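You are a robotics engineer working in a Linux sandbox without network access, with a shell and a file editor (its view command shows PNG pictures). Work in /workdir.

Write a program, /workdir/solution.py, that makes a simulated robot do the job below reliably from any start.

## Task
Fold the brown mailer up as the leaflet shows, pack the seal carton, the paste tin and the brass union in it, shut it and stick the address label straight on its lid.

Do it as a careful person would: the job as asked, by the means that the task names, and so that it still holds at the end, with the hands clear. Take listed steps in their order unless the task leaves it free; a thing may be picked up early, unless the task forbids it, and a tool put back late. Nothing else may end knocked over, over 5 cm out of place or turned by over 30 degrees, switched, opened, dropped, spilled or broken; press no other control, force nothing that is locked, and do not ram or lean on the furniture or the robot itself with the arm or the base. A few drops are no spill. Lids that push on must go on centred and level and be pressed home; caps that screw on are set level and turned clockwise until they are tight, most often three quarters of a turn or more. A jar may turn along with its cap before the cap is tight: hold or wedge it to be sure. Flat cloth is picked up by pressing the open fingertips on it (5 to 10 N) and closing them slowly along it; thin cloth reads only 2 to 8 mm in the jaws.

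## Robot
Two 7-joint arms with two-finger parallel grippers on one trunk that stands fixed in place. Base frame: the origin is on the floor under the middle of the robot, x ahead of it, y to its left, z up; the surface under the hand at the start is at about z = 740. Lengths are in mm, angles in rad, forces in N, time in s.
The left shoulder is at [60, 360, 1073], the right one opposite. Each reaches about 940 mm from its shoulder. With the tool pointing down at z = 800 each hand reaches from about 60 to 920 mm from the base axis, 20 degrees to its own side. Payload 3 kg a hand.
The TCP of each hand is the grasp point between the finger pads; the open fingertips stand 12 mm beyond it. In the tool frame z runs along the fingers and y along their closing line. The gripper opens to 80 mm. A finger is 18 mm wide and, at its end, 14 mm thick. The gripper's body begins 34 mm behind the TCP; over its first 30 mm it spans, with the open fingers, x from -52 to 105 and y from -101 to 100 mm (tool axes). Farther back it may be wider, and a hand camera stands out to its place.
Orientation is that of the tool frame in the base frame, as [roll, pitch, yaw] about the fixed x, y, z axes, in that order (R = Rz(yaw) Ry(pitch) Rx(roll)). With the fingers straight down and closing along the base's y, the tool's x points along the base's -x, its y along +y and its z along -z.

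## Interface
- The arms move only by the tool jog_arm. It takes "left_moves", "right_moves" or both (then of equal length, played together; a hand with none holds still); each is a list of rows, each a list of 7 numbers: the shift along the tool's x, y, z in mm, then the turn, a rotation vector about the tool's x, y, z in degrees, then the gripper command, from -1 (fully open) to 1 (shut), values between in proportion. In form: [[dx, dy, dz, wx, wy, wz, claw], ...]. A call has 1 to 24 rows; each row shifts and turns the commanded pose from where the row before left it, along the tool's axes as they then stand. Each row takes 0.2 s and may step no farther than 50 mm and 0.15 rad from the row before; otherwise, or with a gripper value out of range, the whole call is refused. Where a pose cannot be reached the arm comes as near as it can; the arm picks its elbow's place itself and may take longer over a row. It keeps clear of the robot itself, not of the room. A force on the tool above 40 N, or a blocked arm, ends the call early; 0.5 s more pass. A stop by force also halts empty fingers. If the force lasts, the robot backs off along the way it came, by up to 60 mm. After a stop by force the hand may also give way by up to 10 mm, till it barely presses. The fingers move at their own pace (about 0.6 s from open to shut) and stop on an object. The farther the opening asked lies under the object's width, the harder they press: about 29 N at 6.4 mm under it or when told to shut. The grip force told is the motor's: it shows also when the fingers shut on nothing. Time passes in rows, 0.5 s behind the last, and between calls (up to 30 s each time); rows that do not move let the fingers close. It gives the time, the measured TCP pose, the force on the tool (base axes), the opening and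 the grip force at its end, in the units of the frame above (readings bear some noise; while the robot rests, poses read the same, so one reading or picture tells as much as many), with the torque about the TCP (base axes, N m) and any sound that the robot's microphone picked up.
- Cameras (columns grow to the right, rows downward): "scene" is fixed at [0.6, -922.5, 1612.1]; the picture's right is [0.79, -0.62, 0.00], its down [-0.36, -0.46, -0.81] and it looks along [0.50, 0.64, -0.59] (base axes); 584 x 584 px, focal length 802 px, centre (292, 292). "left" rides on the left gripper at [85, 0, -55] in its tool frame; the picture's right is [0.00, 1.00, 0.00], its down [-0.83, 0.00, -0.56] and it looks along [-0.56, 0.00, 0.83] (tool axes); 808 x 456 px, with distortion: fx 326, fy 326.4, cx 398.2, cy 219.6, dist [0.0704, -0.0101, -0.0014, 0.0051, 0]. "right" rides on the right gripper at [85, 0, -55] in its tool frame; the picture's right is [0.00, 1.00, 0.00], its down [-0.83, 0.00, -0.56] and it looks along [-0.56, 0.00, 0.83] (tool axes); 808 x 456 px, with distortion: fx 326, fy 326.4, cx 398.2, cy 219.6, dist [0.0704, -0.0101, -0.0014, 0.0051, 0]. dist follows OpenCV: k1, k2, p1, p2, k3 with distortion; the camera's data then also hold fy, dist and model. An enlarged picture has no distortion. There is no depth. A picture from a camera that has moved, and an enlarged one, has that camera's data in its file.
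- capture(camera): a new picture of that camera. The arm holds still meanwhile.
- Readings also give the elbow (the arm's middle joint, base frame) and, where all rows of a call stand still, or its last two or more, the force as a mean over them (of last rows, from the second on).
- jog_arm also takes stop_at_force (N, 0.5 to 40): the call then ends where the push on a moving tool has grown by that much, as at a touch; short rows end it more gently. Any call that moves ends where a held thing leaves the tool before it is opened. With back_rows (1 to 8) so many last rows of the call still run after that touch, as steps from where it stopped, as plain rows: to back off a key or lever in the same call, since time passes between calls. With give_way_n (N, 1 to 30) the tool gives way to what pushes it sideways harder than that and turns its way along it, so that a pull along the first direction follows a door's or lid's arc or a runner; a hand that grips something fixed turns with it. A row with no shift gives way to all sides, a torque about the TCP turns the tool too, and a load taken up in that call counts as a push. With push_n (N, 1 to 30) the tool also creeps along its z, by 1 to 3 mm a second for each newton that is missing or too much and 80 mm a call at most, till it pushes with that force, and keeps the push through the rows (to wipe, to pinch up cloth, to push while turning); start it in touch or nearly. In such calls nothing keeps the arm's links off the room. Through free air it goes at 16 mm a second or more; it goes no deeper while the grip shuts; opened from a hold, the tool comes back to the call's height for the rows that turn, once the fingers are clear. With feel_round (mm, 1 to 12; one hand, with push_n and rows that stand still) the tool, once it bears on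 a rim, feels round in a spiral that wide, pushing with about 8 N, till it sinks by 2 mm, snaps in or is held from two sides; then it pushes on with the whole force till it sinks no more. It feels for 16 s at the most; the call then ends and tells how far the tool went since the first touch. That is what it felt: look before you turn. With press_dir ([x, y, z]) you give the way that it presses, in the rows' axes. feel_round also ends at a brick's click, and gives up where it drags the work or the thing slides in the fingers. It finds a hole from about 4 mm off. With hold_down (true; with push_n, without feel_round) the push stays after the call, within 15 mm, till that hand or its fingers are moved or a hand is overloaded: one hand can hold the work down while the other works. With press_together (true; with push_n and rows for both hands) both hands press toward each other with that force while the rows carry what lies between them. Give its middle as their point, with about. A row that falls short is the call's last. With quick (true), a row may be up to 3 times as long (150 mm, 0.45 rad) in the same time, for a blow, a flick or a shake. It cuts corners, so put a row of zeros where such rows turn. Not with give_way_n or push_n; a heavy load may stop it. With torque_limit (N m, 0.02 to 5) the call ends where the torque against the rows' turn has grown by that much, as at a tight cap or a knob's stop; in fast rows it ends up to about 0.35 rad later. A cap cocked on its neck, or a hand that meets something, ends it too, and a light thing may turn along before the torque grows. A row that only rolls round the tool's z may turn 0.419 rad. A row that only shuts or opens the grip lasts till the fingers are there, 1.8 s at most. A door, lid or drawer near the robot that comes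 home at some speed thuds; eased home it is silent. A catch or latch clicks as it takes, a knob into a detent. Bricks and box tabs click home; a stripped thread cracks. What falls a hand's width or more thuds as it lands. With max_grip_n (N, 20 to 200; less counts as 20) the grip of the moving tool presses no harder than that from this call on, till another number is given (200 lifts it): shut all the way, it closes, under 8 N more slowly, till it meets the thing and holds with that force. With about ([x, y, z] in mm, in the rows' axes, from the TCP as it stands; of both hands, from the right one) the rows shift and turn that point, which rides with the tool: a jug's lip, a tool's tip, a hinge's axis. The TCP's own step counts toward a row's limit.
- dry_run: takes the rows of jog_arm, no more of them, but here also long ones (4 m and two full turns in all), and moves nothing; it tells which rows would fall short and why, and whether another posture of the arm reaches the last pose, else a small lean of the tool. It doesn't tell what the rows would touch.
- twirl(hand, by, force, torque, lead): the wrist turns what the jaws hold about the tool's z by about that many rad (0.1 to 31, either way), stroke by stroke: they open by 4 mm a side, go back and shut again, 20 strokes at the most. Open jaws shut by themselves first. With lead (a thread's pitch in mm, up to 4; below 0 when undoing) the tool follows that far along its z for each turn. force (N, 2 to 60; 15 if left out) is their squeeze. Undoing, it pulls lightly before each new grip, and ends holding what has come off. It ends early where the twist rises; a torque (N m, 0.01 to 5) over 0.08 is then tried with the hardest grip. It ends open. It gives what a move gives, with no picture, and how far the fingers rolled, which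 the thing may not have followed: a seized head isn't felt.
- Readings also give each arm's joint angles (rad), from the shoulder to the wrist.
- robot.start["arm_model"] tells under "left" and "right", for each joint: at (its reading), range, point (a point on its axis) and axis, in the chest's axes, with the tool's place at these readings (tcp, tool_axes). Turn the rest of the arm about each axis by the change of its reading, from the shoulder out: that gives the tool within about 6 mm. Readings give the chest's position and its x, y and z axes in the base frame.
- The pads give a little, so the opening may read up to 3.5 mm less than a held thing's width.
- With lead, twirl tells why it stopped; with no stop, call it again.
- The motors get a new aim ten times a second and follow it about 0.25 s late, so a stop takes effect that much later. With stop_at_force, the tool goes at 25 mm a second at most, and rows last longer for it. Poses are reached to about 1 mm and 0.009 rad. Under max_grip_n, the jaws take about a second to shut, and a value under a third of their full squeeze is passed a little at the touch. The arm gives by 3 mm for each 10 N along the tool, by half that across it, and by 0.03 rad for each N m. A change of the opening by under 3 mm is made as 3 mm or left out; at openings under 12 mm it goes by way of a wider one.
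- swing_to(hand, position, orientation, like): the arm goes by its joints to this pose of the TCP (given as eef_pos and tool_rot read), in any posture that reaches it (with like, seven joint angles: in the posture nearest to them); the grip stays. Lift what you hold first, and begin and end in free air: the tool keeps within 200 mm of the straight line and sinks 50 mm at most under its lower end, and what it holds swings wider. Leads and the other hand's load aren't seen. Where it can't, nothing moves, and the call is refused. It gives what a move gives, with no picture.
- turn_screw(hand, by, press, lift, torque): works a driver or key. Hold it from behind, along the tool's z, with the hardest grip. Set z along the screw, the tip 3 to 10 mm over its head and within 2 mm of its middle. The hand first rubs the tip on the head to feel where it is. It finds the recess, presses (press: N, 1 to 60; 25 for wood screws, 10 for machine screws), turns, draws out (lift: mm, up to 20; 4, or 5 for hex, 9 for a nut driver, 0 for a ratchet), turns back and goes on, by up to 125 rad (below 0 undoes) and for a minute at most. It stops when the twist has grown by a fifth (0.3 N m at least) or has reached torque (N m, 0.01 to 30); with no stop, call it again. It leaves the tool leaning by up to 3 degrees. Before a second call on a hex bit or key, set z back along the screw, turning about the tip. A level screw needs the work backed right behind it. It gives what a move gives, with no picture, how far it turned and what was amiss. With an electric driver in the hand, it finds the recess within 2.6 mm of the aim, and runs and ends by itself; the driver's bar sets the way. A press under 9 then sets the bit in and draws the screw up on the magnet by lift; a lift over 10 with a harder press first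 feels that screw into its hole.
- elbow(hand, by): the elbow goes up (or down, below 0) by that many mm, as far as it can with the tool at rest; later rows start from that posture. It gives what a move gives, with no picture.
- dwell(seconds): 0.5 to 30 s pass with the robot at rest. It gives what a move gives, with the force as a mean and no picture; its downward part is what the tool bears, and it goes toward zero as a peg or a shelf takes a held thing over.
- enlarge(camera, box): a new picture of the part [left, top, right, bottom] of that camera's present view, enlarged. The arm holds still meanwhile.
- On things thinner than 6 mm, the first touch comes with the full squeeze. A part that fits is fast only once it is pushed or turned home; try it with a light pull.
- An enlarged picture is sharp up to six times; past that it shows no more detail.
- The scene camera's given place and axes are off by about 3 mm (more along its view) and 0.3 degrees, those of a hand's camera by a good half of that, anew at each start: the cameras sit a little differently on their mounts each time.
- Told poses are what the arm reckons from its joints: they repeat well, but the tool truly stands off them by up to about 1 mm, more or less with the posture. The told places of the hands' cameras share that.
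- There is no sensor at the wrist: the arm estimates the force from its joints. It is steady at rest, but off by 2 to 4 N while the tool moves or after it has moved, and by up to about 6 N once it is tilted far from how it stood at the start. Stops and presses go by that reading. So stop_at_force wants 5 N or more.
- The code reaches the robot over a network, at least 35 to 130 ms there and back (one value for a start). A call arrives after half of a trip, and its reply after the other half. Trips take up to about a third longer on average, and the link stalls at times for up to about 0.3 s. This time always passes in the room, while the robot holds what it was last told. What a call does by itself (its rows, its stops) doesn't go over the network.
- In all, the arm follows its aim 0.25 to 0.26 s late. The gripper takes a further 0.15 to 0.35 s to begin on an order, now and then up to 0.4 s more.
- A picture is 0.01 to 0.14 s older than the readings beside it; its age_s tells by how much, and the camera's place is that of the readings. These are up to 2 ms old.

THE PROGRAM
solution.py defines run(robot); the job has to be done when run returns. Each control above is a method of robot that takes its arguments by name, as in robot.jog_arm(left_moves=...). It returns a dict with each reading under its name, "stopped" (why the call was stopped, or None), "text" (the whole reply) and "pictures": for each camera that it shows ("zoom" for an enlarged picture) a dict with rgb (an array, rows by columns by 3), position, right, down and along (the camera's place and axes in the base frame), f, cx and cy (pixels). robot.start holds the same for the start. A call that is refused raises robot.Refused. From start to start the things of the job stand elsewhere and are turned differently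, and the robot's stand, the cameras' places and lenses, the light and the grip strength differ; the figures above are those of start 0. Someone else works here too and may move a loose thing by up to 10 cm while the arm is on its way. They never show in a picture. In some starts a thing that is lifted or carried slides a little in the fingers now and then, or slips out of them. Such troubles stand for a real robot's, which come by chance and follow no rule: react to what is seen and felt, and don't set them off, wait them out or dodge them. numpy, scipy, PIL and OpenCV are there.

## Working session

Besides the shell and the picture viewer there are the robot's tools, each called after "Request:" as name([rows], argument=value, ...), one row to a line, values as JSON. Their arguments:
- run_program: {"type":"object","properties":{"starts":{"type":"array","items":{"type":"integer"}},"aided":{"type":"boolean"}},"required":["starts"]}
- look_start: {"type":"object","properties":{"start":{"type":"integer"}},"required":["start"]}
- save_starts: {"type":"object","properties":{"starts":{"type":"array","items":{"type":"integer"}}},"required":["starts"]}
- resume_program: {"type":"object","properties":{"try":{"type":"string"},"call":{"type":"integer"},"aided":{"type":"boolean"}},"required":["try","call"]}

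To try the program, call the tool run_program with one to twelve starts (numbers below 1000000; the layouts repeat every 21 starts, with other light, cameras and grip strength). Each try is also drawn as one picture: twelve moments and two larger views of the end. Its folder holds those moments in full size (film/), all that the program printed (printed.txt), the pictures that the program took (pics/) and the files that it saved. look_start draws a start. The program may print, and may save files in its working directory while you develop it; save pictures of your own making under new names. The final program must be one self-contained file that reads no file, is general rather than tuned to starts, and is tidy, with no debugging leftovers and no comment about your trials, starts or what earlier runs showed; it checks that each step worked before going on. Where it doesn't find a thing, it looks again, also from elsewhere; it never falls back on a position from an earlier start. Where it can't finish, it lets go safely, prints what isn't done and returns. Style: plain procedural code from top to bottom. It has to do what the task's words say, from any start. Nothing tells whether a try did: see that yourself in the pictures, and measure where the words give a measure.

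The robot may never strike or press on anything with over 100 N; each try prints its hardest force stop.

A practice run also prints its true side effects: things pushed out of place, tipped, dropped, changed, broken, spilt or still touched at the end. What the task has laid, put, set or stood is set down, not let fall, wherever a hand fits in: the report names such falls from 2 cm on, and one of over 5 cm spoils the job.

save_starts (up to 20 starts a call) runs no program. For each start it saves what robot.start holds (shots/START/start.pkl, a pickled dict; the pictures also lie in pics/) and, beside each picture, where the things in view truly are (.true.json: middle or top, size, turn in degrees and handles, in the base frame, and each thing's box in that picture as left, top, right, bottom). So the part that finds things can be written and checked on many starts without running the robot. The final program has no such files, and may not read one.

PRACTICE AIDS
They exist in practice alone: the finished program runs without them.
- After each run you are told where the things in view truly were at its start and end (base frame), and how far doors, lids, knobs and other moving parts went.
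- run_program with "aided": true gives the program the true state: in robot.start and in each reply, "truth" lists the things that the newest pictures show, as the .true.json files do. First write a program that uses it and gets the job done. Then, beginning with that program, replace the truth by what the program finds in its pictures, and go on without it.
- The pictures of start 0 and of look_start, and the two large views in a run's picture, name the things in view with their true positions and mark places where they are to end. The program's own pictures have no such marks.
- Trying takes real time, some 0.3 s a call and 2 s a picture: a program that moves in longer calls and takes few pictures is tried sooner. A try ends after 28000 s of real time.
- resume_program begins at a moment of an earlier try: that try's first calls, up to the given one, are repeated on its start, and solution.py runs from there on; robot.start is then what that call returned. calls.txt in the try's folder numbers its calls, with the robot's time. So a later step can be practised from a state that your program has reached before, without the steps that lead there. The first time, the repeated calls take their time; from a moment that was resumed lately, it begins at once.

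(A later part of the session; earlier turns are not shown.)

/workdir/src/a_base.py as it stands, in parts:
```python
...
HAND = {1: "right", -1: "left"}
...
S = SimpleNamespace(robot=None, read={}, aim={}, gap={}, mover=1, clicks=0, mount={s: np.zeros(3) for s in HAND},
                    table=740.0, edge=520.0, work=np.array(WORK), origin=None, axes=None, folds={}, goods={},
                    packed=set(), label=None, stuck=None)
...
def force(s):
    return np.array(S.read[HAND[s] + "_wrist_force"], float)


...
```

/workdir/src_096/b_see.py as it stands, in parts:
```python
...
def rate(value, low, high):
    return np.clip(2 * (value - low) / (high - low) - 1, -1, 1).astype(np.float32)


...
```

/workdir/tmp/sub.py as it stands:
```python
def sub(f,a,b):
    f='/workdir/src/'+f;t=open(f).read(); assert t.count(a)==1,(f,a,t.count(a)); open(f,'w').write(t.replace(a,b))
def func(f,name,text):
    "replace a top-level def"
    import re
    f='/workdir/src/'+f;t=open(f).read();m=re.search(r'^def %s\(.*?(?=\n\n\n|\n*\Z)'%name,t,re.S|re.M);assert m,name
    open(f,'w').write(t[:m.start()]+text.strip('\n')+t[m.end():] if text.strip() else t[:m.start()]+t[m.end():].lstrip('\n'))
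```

```bash
cd /workdir; sed -n '/^# -.* seeing/,/^# -.* the goods/p' solution.py | head -400; grep -n '^# ---' solution.py
```

```text
# ---------------------------------------------------------------- seeing
# A thing is a list of convex pieces. It is found by moving its outline over the pictures till it covers as
# many pixels of its colour, and as few others, as it can.

def block(x, y, z):
    return np.array([(a, b, c) for a in x for b in y for c in z], float)


def prism(outline, low, high):
    return np.array([(x, y, z) for x, y in outline for z in (low, high)], float)


def placed(pieces, x, y, yaw, z=0.0):
    R = spin(Z, yaw)
    return [piece @ R.T + [x, y, S.table + z] for piece in pieces]


def cover(view, pieces):
    """The pixels of a view that these pieces cover."""
    mask = np.zeros(view.shape, np.uint8)
    for piece in pieces:
        q = (piece - view.position) @ view.lens
        if q[:, 2].max() > 20:
            u = np.clip(q[:, :2] / np.maximum(q[:, 2:], 20) * view.focal + view.centre, -8000, 8000)
            cv2.fillConvexPoly(mask, cv2.convexHull((u * 16).astype(np.int32)), 1, shift=4)
    return mask


def robot_pieces(s):
    """What can hide things from a hand's camera: its own fingers, and the other hand with its forearm."""
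    def fingers(side):
        half = opening(side) / 2
        return [prism([(-12, k * (half - 3)), (12, k * (half - 3))], 14, 14).tolist()
                + block((-12, 12), (k * (half - 3), k * (half + 17)), (-8, 14)).tolist()
                + block((-14, 14), (k * half, k * (half + 34)), (-36,)).tolist() for k in (1, -1)]

    (p, R), (q, Q) = measured(s), measured(-s)
    cube = block(*[(-1, 1)] * 3)
    hand = [block((-56, 25), (-105, 105), (-32, -110)), block((0, 114), (-18, 18), (-45, -110)),
            block((-60, 60), (-60, 60), (-110, -280))]
    forearm = np.vstack([q - 212 * Q[:, 2] + 95 * cube, S.read[HAND[-s] + "_elbow"] + 80 * cube])
    return ([np.array(piece) @ R.T + p for piece in fingers(s)]
            + [np.array(piece) @ Q.T + q for piece in fingers(-s) + hand] + [forearm])


def rate(value, low, high):
    return np.clip(2 * (value - low) / (high - low) - 1, -1, 1).astype(np.float32)


def look(s):
    """A picture from a hand's camera, with each pixel rated from -1 to 1 for the colours of the job."""
    move(s, still=1)
    shot = note(S.robot.capture(camera=HAND[s]))["pictures"][HAND[s]]
    focal = np.array([shot["f"], shot.get("fy", shot["f"])])
    centre = np.array([shot["cx"], shot["cy"]]) - 0.5
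    matrix = np.array([[focal[0], 0, centre[0]], [0, focal[1], centre[1]], [0, 0, 1]])
    rgb = np.dstack([shot["rgb"], np.ones(shot["rgb"].shape[:2])]).astype(np.float32)
    rgb = cv2.undistort(rgb, matrix, np.array(shot.get("dist", np.zeros(5)), float))
    view = SimpleNamespace(shape=rgb.shape[:2], focal=focal, centre=centre,
                           position=shot["position"] + measured(s)[1] @ S.mount[s],
                           lens=np.column_stack([shot["right"], shot["down"], shot["along"]]))
    rows, columns = np.indices(view.shape)
    rays = np.dstack([(columns - centre[0]) / focal[0], (rows - centre[1]) / focal[1], np.ones(view.shape)])
    rays = rays @ view.lens.T
    reach = (view.position[2] - S.table) / np.maximum(-rays[..., 2], 1e-3)
    view.ground = view.position[:2] + rays[..., :2] * reach[..., None]
    view.clear = (rgb[..., 3] > 0.99) & (cover(view, robot_pieces(s)) == 0)
    x, y = view.ground[..., 0], view.ground[..., 1]
    view.known = view.clear & (x > S.edge + 4) & (x < FAR) & (np.abs(y) < SIDE)

    red, green, blue = cv2.GaussianBlur(rgb[..., :3], (0, 0), 0.7).transpose(2, 0, 1) + 6
    warm, gold = np.array([red - green, green - blue]) / np.clip(green / 105, 0.35, 1)
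    bare = view.known & (green >= np.percentile(green[view.known], 35))
    bare &= (warm <= np.percentile(warm[bare], 10) + 9)
    warm, gold = warm - np.median(warm[bare]), gold - np.median(gold[bare])
    view.light = np.log(green / np.median(green[bare]))
    brown = min(np.median(np.append(warm[view.known & (warm > 8)], 20)), 24)
    card, yellow, glare = rate(warm, 0.25 * brown, 0.68 * brown), rate(gold - 0.8 * warm, 8, 24), rate(view.light, 0.08, 0.2)
    sheen = np.minimum(card, rate(view.light, -0.15, 0))
    view.rated = {"card": np.minimum(card, -yellow),
                  "blue": np.maximum(rate(-warm - gold, 15, 55), glare * 0.45 - 0.55),
                  "yellow": np.maximum(yellow, np.maximum(sheen, glare) * 0.45 - 0.55),
                  "brass": np.maximum(yellow, np.maximum(card, glare) * 0.45 - 0.55),
                  "dark": np.maximum(rate(view.light, -0.8, -1.3),
                                     np.minimum(rate(view.light, -0.1, -0.3), rate(-warm - gold, 6, 20))),
                  "white": rate(view.light, -0.38, -0.02)}
    view.rated["paper"] = np.minimum(view.rated["white"], -card)
    seen = (view.rated["card"] > 0) & view.known
    view.rated["card"][binary_fill_holes(seen) & ~seen] = 1
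    view.rated = {colour: rated * view.known for colour, rated in view.rated.items()}
    return view


def score(views, colour, pieces):
    masks = [cover(view, pieces) for view in views]
    return sum(cv2.mean(view.rated[colour], mask)[0] * cv2.countNonZero(mask) for view, mask in zip(views, masks))


def match(views, colour, pieces):
    """How much of what these pieces cover has their colour, from -1 to 1."""
    seen = sum(np.count_nonzero(cover(view, pieces) & view.known) for view in views)
    return score(views, colour, pieces) / (seen + 30)


def fit(merit, guesses, steps, tries=4):
    """The numbers with the highest merit, sought from the best few of some guesses."""
    def misfit(numbers):
        return -merit(*numbers)

    def refined(numbers, size):
        simplex = np.vstack([numbers, numbers + size * np.diag(steps)])
        return minimize(misfit, numbers, method="Nelder-Mead",
                        options={"initial_simplex": simplex, "xatol": 0.15, "fatol": 5, "maxfev": 70 * len(steps)}).x

    best = min((refined(guess, 1.0) for guess in sorted(np.array(guesses, float), key=misfit)[:tries]), key=misfit)
    return refined(best, -0.4)


def calibrate(s, view):
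    """Measure how far a hand's camera sits off its told place, by where it sees the black finger pads."""
    (p, R), half = measured(s), opening(s) / 2
    view.rated["pad"] = rate(view.light, -0.3, -0.8)
    profile = [(-8.2, -5), (10, -5), (-8.2, 8.7), (10, 8.7), (-3, 12.2), (3, 12.2)]
    pads = [np.array([(x, k * y, z) for x, z in profile for y in (half, half + 8.7)]) for k in (1, -1)]
    S.mount[s] += fit(lambda *shift: score([view], "pad", [(pad - shift) @ R.T + p for pad in pads]),
                      [(0, 0, 0)], (2, 2, 2))


def patches(views, colour, height, count):
    """Where the largest patches of a colour lie, taken at some height over the table."""
    found = []
    for view in views:
        mask = cv2.morphologyEx((view.rated[colour] > 0.2).astype(np.uint8), cv2.MORPH_OPEN, np.ones((3, 3)))
        _, labels, stats, _ = cv2.connectedComponentsWithStats(mask)
        for k in 1 + np.argsort(-stats[1:, cv2.CC_STAT_AREA])[:count]:
            ground = view.ground[labels == k]
            spot = (ground.min(0) + ground.max(0)) / 2
            found.append(spot + (view.position[:2] - spot) * height / (view.position[2] - S.table))
    return found


def mailer(folds):
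    """The mailer's panels in its own frame, with its creases at these angles. The bottom's own angle is how
    far the mailer has rocked back onto its lid."""
    def both(*half):
        return [*half, *[(-x, y) for x, y in half]]

    panels = [("bottom", None, (0, -1), -HALF, both((93.3, -HALF), (93.3, HALF))),
              ("front", "bottom", (0, -1), HALF, both((90, -HALF), (90, -112.5))),
              ("back", "bottom", (0, 1), HALF, both((90, HALF), (90, 111.8))),
              ("lid", "back", (0, 1), 111.8, both((82, 111.8), (82, 215.2))),
              ("tuck", "lid", (0, 1), 215.2, both((77, 215.2), (77, 249), (71, 260.5), (59, 266.5)))]
    ear = np.array([(90, 56.5), (90, 109.5), (114, 108), (139.5, 94), (139.5, 58)])
    wing = np.array([(82, 114), (82, 208.5), (131, 191), (131, 157), (115, 135), (105, 124), (95, 117)])
    for s, side in HAND.items():
        def strip(*corners):
            return [(s * x, k * y) for x, y in corners for k in (1, -1)]

        panels += [(side + " front ear", "front", (s, 0), 90, ear * (s, -1)),
                   (side + " back ear", "back", (s, 0), 90, ear * (s, 1)),
                   (side + " wing", "lid", (s, 0), 82, wing * (s, 1)),
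                   (side + " outer", "bottom", (s, 0), 93.3, strip((93.3, 55), (151.2, 55))),
                   (side + " top", side + " outer", (s, 0), 151.2, strip((151.2, 55), (158.1, 55))),
                   (side + " inner", side + " top", (s, 0), 158.1, strip((158.1, 51), (215.5, 48)))]
    frames, pieces = {None: (np.eye(3), np.zeros(3))}, []
    for name, parent, (x, y), distance, outline in panels:
        R, shift = frames[parent]
        T = spin((y, -x, 0), folds[name]) if name in folds else np.eye(3)
        crease = np.array([x * distance, y * distance, 1.5])
        frames[name] = R, shift = R @ T, shift + R @ (crease - T @ crease)
        pieces.append(prism(outline, 0, 3) @ R.T + shift)
    return pieces


# ---------------------------------------------------------------- finding the things

COLOUR = {"seal carton": "blue", "paste tin": "yellow", "brass union": "brass"}
MIDDLE = (0, 45, 0)                     # the middle of the flat blank, in its own frame


def find_edge(views):
    """How far ahead the table begins: where the dark floor gives way to its pale top."""
    steps = []
    for view in views:
        x, y = view.ground[..., 0], view.ground[..., 1]
        for strip in range(-450, 450, 50):
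            near = view.clear & (y >= strip) & (y < strip + 50) & (x >= 350) & (x < 590)
            bins = ((x[near] - 350) // 3).astype(int)
            count = np.bincount(bins, minlength=80)
            light = np.bincount(bins, np.clip(view.light[near], -0.8, 0), 80) / np.where(count, count, np.nan)
            rises = np.nan_to_num(np.convolve(light, [1, 1, 1, -1, -1, -1], "valid") / 3)
            if rises.max() > 0.25:
                steps.append(350 + 3 * (rises.argmax() + 3))
    return float(np.median(steps)) if len(steps) > 5 else None


def find_blank(views):
    flat = mailer(S.folds)
    spots = patches(views, "card", 0, 1)
    if spots:
        guesses = [(*(np.median(spots, 0) + (dx, dy) - MIDDLE[1] * unit(yaw + 90)), yaw)
                   for dx in range(-90, 61, 30) for dy in range(-90, 91, 30) for yaw in range(0, 360, 15)]
        pose = fit(lambda *pose: score(views, "card", placed(flat, *pose)), guesses, (25, 25, 8))
        if match(views, "card", placed(flat, *pose)) > 0.8:
            place_mailer(*pose)
            return True
    return False


def find_mailer(views, expected):
    """Measure where the mailer lies and how far some of its creases are folded. A crease that the outline
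    tells nothing about is taken to stand as expected."""
    names, hoped = list(expected), np.array(list(expected.values()), float)
    trust = np.array([3 if name.split()[0] in HAND.values() else 15 for name in names])

    def pieces(x, y, yaw, *angles):
        return placed(mailer({**S.folds, **dict(zip(names, angles))}), x, y, yaw)

    def merit(*numbers):
        return score(views, "card", pieces(*numbers)) - trust @ np.abs(numbers[3:] - hoped)

    best = max(([*(S.origin[:2] + (dx, dy)), heading(S.axes[:, 0]), *angles]
                for angles in (hoped, [S.folds.get(name, 0) for name in names])
                for dx in range(-100, 101, 25) for dy in range(-100, 101, 25)), key=lambda numbers: merit(*numbers))
    for _ in range(2):
        best[:3] = fit(lambda *pose: merit(*pose, *best[3:]), [best[:3]], (10, 10, 6))
        for k in range(3, len(best)):
            best[k] = max(range(-10, 126, 5), key=lambda angle: merit(*best[:k], angle, *best[k + 1:]))
    best = fit(merit, [best], (2, 2, 1) + (5,) * len(names))
    if match(views, "card", pieces(*best)) < 0.85:
        return False
    place_mailer(*best[:3])
    S.folds.update(zip(names, best[3:]))
    return True


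def good_shape(name):
    long, short = np.array(SIZE[name]) / 2
    if name == "paste tin":
        return prism([long * unit(a) for a in range(0, 360, 20)], 0, 17)
    if name == "brass union":
        return np.array([(x, *(9 * unit(a) + (0, 8.5))) for x in (-long, long) for a in range(0, 360, 60)])
    return block((-long, long), (-short, short), (0, 17))


def filled(view, colour, pieces):
    """Whether the outline of some pieces is filled with a colour, or with that colour and its glare."""
    rated = view.rated[colour][cover(view, pieces) > 0]
    return rated.size > 40 and np.mean((rated > -0.5) & (rated != 0)) > 0.62 and np.mean(rated > 0.2) > 0.06


def find_goods(views, near=(0, 0), within=np.inf):
    """The goods that these views show near some spot, each with its own spot and its turn. The union has the
    tin's colour and would fit inside it, so the tin is struck out before the union is sought."""
    found = {}
    for name, colour in COLOUR.items():
        shape = good_shape(name)
        for view in views:
            view.rated[colour][np.linalg.norm(view.ground - near, axis=2) > within] = 0
        guesses = [(*spot, yaw) for spot in patches(views, colour, 10, 3)
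                   for yaw in ([0] if name == "paste tin" else range(0, 180, 45))]
        if guesses:
            pose = fit(lambda *pose: score(views, colour, placed([shape], *pose)), guesses, (6, 6, 15), 6)
            if any(filled(view, colour, placed([shape], *pose)) for view in views):
                found[name] = pose[:2], pose[2]
        if name == "paste tin" and name in {**S.goods, **found}:
            tin = placed([1.2 * shape - 2 * Z], *{**S.goods, **found}[name][0], 0)
            for view in views:
                view.rated["brass"][cover(view, tin) > 0] = -1
    return found


def find_label(views):
    """Find the middle of the label on its feeder, and the heading from its free end to its stuck end."""
    feeder, label = [block(*FEEDER)], [block((-37, 37), (-27, 27), (75,))]

    def merit(*pose):
        return score(views, "dark", placed(feeder, *pose)) + 2 * score(views, "white", placed(label, *pose))

    def guesses(spot):
        return [(*(spot + (dx, dy) - 55 * unit(yaw)), yaw)
                for dx in (-20, 0, 20) for dy in (-40, -20, 0, 20, 40) for yaw in range(-90, 91, 15)]

    def well_seen(pose):
        dark = sum(np.count_nonzero(cover(view, placed(feeder, *pose)) & (view.rated["dark"] > 0)) for view in views)
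        return (dark > 6000 and match(views, "dark", placed(feeder, *pose)) > -0.2
                and match(views, "white", placed(label, *pose)) > 0.6)

    for view in views:
        view.rated["dark"][view.rated["blue"] > 0.5] = -1
    poses = [fit(merit, guesses(spot), (10, 10, 8), 5) for spot in patches(views, "dark", 60, 2)]
    poses = [pose for pose in poses if well_seen(pose)]
    if poses:
        S.label = max(poses, key=lambda pose: merit(*pose))
    return bool(poses)


def look_ahead(s, x, y):
    rise(s, 260)
    travel(s, (np.array([x, y, S.table + 300]), upright((-1, 0)), OPEN))
    return look(s)


def choose_working_place():
    """The right hand needs room beside the mailer, so a feeder that stands close moves the work to the left."""
    x, y, _ = placed([block(*FEEDER)], *S.label)[0].T
    S.work[1] = np.clip(y[x < WORK[0] + 110].max(initial=-SIDE) + 400, WORK[1], WORK[1] + 65)


def survey():
    for s in HAND:
        calibrate(s, look_ahead(s, 470, 60 - s * 210))
    views = []
    for x, spread in ((470, 210), (660, 260), (430, 330), (580, 350)):
        fresh = [look_ahead(s, x, 60 - s * spread) for s in HAND]
        edge = find_edge(views + fresh)
        if edge is not None and abs(edge - S.edge) > 6:
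            S.edge = edge
            views, fresh = [], [look(s) for s in HAND]
        views += fresh
        S.goods = find_goods(views)
        if edge is not None and len(S.goods) == len(SIZE) and find_blank(views) and find_label(views):
            return choose_working_place()
    raise Failed("the table's edge, the blank, the three goods and the label were not all seen")


def look_from_side(s, height=250):
    pose = at(0, 25, height) + [0, -s * 200, 0], upright((0, -s)), OPEN
    rise(s, 130)
    travel(s, pose)
    swing(s, pose)
    return look(s)


def inspect(expected=None):
    """Look at the mailer from both sides, and again from higher up if that does not show it. The lid's wings
    show their angle only from above."""
    for height in (250, 340, 290):
        try:
            views = [look_ahead(-1, *S.origin[:2])] if any("wing" in name for name in expected or ()) else []
            views += [look_from_side(s, height) for s in (-1, 1)]
            if find_mailer(views, expected) if expected else find_blank(views):
                return views
        except Stopped:
            free_hands()
    raise Failed("the mailer was lost from sight")


# ---------------------------------------------------------------- the goods
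55:# ---------------------------------------------------------------- moving the arms
187:# ---------------------------------------------------------------- poses in the mailer's frame
251:# ---------------------------------------------------------------- seeing
425:# ---------------------------------------------------------------- finding the things
599:# ---------------------------------------------------------------- the goods
881:# ---------------------------------------------------------------- laying the blank square at the table's edge
956:# ---------------------------------------------------------------- folding
1229:# ---------------------------------------------------------------- shutting
1371:# ---------------------------------------------------------------- the label
1511:# ---------------------------------------------------------------- the job
```

```bash
cd /workdir; grep -n 'force(' src/*.py | head; sed -n 326,329p solution.py; grep -n 'LID = \|TUCK' src/*.py
```

```text
src/a_base.py:68:def force(s):
src/f_fold.py:285:            log("pushed", force(s))
src/y_debug.py:50:          "| d", (S.axes.T @ (np.array(m["centre"]) - S.origin)).round(), m["yaw"], m["tilt"], "L", (S.axes.T @ force(-1)).round(), "R", (S.axes.T @ force(1)).round(), "o %.0f %.0f" % (opening(-1), opening(1)))
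    view.light = np.log(green / np.median(green[bare]))
    brown = min(np.median(np.append(warm[view.known & (warm > 8)], 20)), 24)
    card, yellow, glare = rate(warm, 0.25 * brown, 0.68 * brown), rate(gold - 0.8 * warm, 8, 24), rate(view.light, 0.08, 0.2)
    sheen = np.minimum(card, rate(view.light, -0.15, 0))
src/g_shut.py:6:LID = 103.4                             # from there to the crease of the tuck flap
```

```bash
cd /workdir/tmp; python3 - <<'E'
from sub import *
func('a_base.py','force','')
t=open('/workdir/src/y_debug.py').read()
open('/workdir/src/y_debug.py','w').write(t+'\n\ndef force(s):\n    return np.array(S.read[HAND[s] + "_wrist_force"], float)\n')
sub('b_see.py','''    card, yellow, glare = rate(warm, 0.25 * brown, 0.68 * brown), rate(gold - 0.8 * warm, 8, 24), rate(view.light, 0.08, 0.2)
    sheen = np.minimum(card, rate(view.light, -0.15, 0))''','''    card, yellow = rate(warm, 0.25 * brown, 0.68 * brown), rate(gold - 0.8 * warm, 8, 24)
    glare, sheen = rate(view.light, 0.08, 0.2), np.minimum(card, rate(view.light, -0.15, 0))''')
E
cd /workdir; ./final.sh; cp solution.py tmp/final_097.py; sed -n 58,75p solution.py; python3 -c "import solution"; sed -n '/^# -.* the goods$/,/^# -.* laying the blank/p' solution.py
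```

```text
1580 lines; longest 121
python3.13: No module named pyflakes
    S.read.update({k: v for k, v in reply.items() if k != "pictures"})
    S.clicks += sum(line.count("click") for line in reply.get("text", "").splitlines() if line.startswith("heard"))
    return reply


def measured(s):
    h = HAND[s]
    return np.array(S.read[h + "_eef_pos"], float), Rot.from_euler("xyz", S.read[h + "_tool_rot"]).as_matrix()


def opening(s):
    return S.read[HAND[s] + "_opening"]


def claw(gap):
    return float(np.clip(1 - gap / 40, -1, 1))


# ---------------------------------------------------------------- the goods

# Where each good goes in the mailer, and how far the hand leans there to keep clear of the open lid.
SLOTS = {"brass union": (15, -29, 0), "paste tin": (31, 9, 10), "seal carton": (-36, -8, 0)}


def grasp(spot, closing, lean, height, gap):
    """The left hand's pose over a spot, closing along a heading and leaning toward its camera."""
    camera = unit(160 + wrap(closing + 90 - 160, 180))
    R = spin(np.cross(Z, [*camera, 0]), lean) @ upright(camera)
    return np.array([*spot, S.table + height + 6]) - (TIP - 6) * R[:, 2], R, gap


def clearance(point, pieces):
    """How far a point of the table lies from the nearest of some pieces, seen from above."""
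    return min(-cv2.pointPolygonTest(cv2.convexHull(piece[:, :2].astype(np.float32)), tuple(map(float, point)), True)
               for piece in pieces)


def other_goods(name):
    return [placed([good_shape(other)], *spot, yaw)[0] for other, (spot, yaw) in S.goods.items() if other != name]


def far_lean(spot, closing):
    """How far the hand has to lean back, square to its closing line, to reach a spot."""
    way = spot - SHOULDER
    return max(np.linalg.norm(way) - 785, 0) / (2.7 * abs(np.sin(np.radians(closing - heading(way)))) + 0.01)


def within(spot, reach):
    """The spot, or the nearest one that lies no farther than this from the left shoulder."""
    return SHOULDER + (spot - SHOULDER) * min(1, reach / np.linalg.norm(spot - SHOULDER))


def easiest_grip(name):
    """The closing heading and the width across which a good is taken with room for both fingers."""
    (spot, yaw), (long, short) = S.goods[name], SIZE[name]
    across = heading(spot - SHOULDER) + 90

    def merit(grip):
        closing, width = grip
        room = min(clearance(spot + k * (width / 2 + 15) * unit(closing), other_goods(name)) for k in (1, -1))
        return min(room, 22) - 0.03 * abs(wrap(closing - across, 180)) - 0.3 * min(far_lean(spot, closing), 40)

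    grips = [(across + a, long) for a in range(0, 180, 15)] if long == short else [(yaw, long), (yaw + 90, short)]
    return max(grips, key=merit)


def seek_good(name):
    """Look for a good from farther up, round the spot where it was last seen."""
    spot = S.goods[name][0]
    for shift in ((-40, 0), (-130, 60), (-100, -70), (30, 40)):
        x, y = within(within(spot, 800) + shift, 740)
        found = find_goods([look_ahead(-1, max(x, 440), y)], spot, 230)
        if name in found:
            S.goods[name] = found[name]
            return
    raise Failed("the %s was lost from sight" % name)


def out_of_reach(name, grip):
    return far_lean(S.goods[name][0], grip(name)[0]) > 19


def take(pose, least, most):
    """Come down to a pose round a good, grip it gently and lift it a little."""
    travel(-1, (pose[0] + 25 * Z, *pose[1:]))
    move(-1, pose, step=5, stop_at_force=10)
    move(-1, (None, None, 0), still=7, max_grip_n=20)
    if not least < opening(-1) < most:
        raise Stopped("the jaws missed a good")
    move(-1, (pose[0] + 24 * Z,), step=12)


def pick(name, grip, lean=0.0):
    """Look at a good from close by and take it off the table. Gives the width that is held and the hand's lean."""
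    for _ in range(4):
        if out_of_reach(name, grip):
            break
        spot, (closing, width) = S.goods[name][0], grip(name)
        leaning = max(lean, far_lean(spot, closing))
        travel(-1, grasp(spot, closing, leaning, 70, OPEN))
        found = find_goods([look(-1)], spot, 180)
        if name not in found:
            seek_good(name)
            continue
        S.goods[name] = found[name]
        if np.linalg.norm(found[name][0] - spot) < 10 and abs(wrap(grip(name)[0] - closing, 180)) < 20:
            take(grasp(found[name][0], grip(name)[0], leaning, 5, width + 16), width - 5, width + 4)
            return width, leaning
    raise Stopped("the %s did not stay where it was seen" % name)


def pick_from_afar(name):
    """Take a good at arm's length, however it is turned. The hand leans far back for it, with its camera on top."""
    def over(reach, height):
        out = unit(heading(S.goods[name][0] - SHOULDER))
        spot = within(S.goods[name][0] - 4 * out, reach)
        return np.array([*spot, S.table + height]), spin(np.cross([*out, 0], Z), 38) @ upright(out), OPEN

    rise(-1, 150)
    travel(-1, over(750, 170))
    move(-1, over(860, 100))
    found = find_goods([look(-1)], S.goods[name][0], 180)
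    if name not in found:
        raise Stopped("the %s did not stay where it was seen" % name)
    S.goods[name] = found[name]
    take(over(882, 20), 12, 75)


def release(gap):
    move(-1, (None, None, gap), still=3, max_grip_n=200)


def let_go(gap):
    """After a move that ended early: a good that is still in the jaws is lowered till it rests, and let go."""
    if S.gap[-1] == 0 and opening(-1) > 15:
        with suppress(Stopped):
            move(-1, (np.append(S.aim[-1][0][:2], S.table + 16),), step=5, stop_at_force=8)
    with suppress(Stopped):
        release(gap)
    S.aim[-1] = measured(-1)


def parking_merit(name, place):
    """How well a spot lies out of the way of the blank, of the hands and of the other goods; 0 is good enough."""
    x, y = place
    blank = [at(0, 0, 0) + piece @ S.axes.T for piece in mailer({})]
    return min(0, x - 715, 838 - x, y - 355, 490 - y, np.linalg.norm(place - work_middle()) - 280,
               clearance(place, other_goods(name)) - 58, clearance(place, blank) - 40)


def work_middle():
    """Where the blank's middle lies when its front wall overhangs the table's edge."""
    return np.array([S.edge + 70 + MIDDLE[1], S.work[1]])


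def park(name):
    """Carry a good to a free spot where the folding will not disturb it."""
    if out_of_reach(name, easiest_grip):
        pick_from_afar(name)
    else:
        pick(name, easiest_grip)
    spot, yaw = S.goods[name]
    places = [np.array([x, y], float) for x in range(725, 831, 15) for y in range(365, 486, 15)]
    place = max(places, key=lambda place: parking_merit(name, place) + abs(place - [780, 425]).sum() / 200)
    move(-1, (S.aim[-1][0] + [*(place - spot), 0],), step=30)
    move(-1, (S.aim[-1][0] - 23 * Z,), step=8)
    S.goods[name] = place, yaw
    release(min(opening(-1) + 17, OPEN))
    rise(-1, 80)


def park_goods():
    """Park the goods, the nearer ones first, so that the hand has room to lean over their places."""
    aside(1)
    for _ in range(12):
        names = [name for name, (spot, _) in S.goods.items() if parking_merit(name, spot) < -8]
        if not names:
            return
        name = min(names, key=lambda name: np.linalg.norm(S.goods[name][0] - SHOULDER))
        try:
            park(name)
        except Stopped:
            let_go(OPEN)
            S.goods[name] = S.aim[-1][0][:2], S.goods[name][1]
            seek_good(name)
    raise Failed("the goods could not be cleared from the blank's way")


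def packing_grip(name):
    """The carton goes into the mailer held across its short side, the union by its ends."""
    yaw, (long, short) = S.goods[name][1], SIZE[name]
    return {"seal carton": (yaw + 90, short), "brass union": (yaw, long)}.get(name) or easiest_grip(name)


def in_mailer(name):
    """The outline of a good in the mailer's frame."""
    spot, yaw = S.goods[name]
    return (placed([good_shape(name)], *spot, yaw)[0] - S.origin) @ S.axes


def lies_inside(name):
    return np.all(np.abs(in_mailer(name).mean(0)[:2]) < (90, HALF))


def lies_well(name):
    """Whether a good leaves room for the wings and the tuck flap, which come down inside the walls."""
    x, y, _ = in_mailer(name).T
    return lies_inside(name) and np.abs(x).max() < 77 and y.min() > -45


def reaching_in(x, y, z, lean, gap, turn=0.0):
    """The left hand's pose in the mailer, closing along its long side; z counts from the least height at which
    the hand's body clears the rim."""
    return tips((x, y - 0.18 * lean * max(z, 0) / 10, 16 + 0.43 * lean + z), tool(unit(turn - 90), (0, -lean)), gap)


def pass_the_lid():
    """Bring the left hand to a place from which it can go both before and behind the open lid."""
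    rise(-1, 190)
    move(-1, (at(-260, -40, S.aim[-1][0][2] - S.table),))
    swing(-1, S.aim[-1])


def look_in(names):
    """Measure the open mailer from above, and those of some goods that are seen in it."""
    if (S.aim[-1][0] - S.origin) @ S.axes[:, 1] > 20:
        pass_the_lid()
    for x in (-20, -45, 5):
        rise(-1, 190)
        travel(-1, tips((x, -66, 185), tool((-1, 0)), OPEN))
        view = look(-1)
        if find_mailer([view], {"lid": 0}):
            found = {name: lie for name, lie in find_goods([view], S.origin[:2], 130).items() if name in names}
            S.goods.update(found)
            return found
    raise Failed("the mailer was lost from sight")


def bring_over(name):
    """Take a good off the table and carry it over the rim. It stays low as long as it can, in case it slips."""
    _, y, lean = SLOTS[name]
    pass_the_lid()
    if out_of_reach(name, packing_grip):
        park(name)
    width, lean = pick(name, packing_grip, lean)
    travel(-1, reaching_in(-255, 110, 14 - 0.43 * lean, lean, 0))
    move(-1, reaching_in(-255, y, 14 - 0.43 * lean, lean, 0), reaching_in(-205, y - 10, 16, lean, 0))
    move(-1, reaching_in(-150, y - 10, 62, lean, 0), reaching_in(*SLOTS[name][:2], 62, lean, 0))
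    return width, lean


def take_up(name):
    """Take hold of a good that lies in the mailer, and lift it over the others."""
    (x, y, _), (long, short) = in_mailer(name).mean(0), SIZE[name]
    yaw = wrap(S.goods[name][1] - heading(S.axes[:, 0]), 180) * (long != short)
    width, turn = (long if abs(yaw) < 45 else short), np.clip(wrap(yaw, 90), -15, 15)
    gap = min(width + 10 + long * np.sin(np.radians(abs(wrap(yaw, 90) - turn))), OPEN)
    x, y = np.clip(x, gap / 2 - 60, 60 - gap / 2), np.clip(y, -38, 12)
    lean = np.clip(y + 3, 0, 10)
    travel(-1, reaching_in(x, min(y, -10), 130, lean, gap, turn))
    move(-1, reaching_in(x, y, 60, lean, gap, turn), reaching_in(x, y, 25, lean, gap, turn), step=25)
    with suppress(Stopped):
        move(-1, reaching_in(x, y, -2, lean, gap, turn), step=4, stop_at_force=6)
    move(-1, (None, None, 0), still=7, max_grip_n=20)
    if opening(-1) < short - 5:
        raise Stopped("the %s is not in the jaws" % name)
    move(-1, (S.aim[-1][0] + 22 * Z,), step=8)
    move(-1, reaching_in(*SLOTS[name][:2], 22, lean, 0), step=12)
    return opening(-1), lean


def pack():
    """Set the goods into the mailer one by one. One that slips is sought and taken up again, unless it lies
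    well in the mailer and the fingers find no room beside it."""
    tries = dict.fromkeys(SLOTS, 0)
    fetch_mailer()
    aside(1)
    for _ in range(12):
        name = next((name for name in SLOTS if not lies_well(name) or name not in S.packed and tries[name] < 3), None)
        if name is None:
            return pass_the_lid()
        S.packed.discard(name)
        tries[name] += 1
        try:
            width, lean = take_up(name) if lies_inside(name) else bring_over(name)
            move(-1, reaching_in(*SLOTS[name][:2], 22, lean, 0), step=25)
            move(-1, reaching_in(*SLOTS[name][:2], 2.5, lean, 0), step=4, stop_at_force=8)
            release(width + 6)
            S.packed.add(name)
        except Stopped:
            let_go(min(opening(-1) + 8, OPEN))
        if S.aim[-1][0][2] < S.table + 110:
            S.goods[name] = S.aim[-1][0][:2], S.goods[name][1]
            back_off(-1, 70)
        if name not in look_in({name, *filter(lies_inside, SLOTS)}):
            S.packed.discard(name)
            seek_good(name)
    raise Failed("the goods could not all be set into the mailer")


# ---------------------------------------------------------------- laying the blank square at the table's edge
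```

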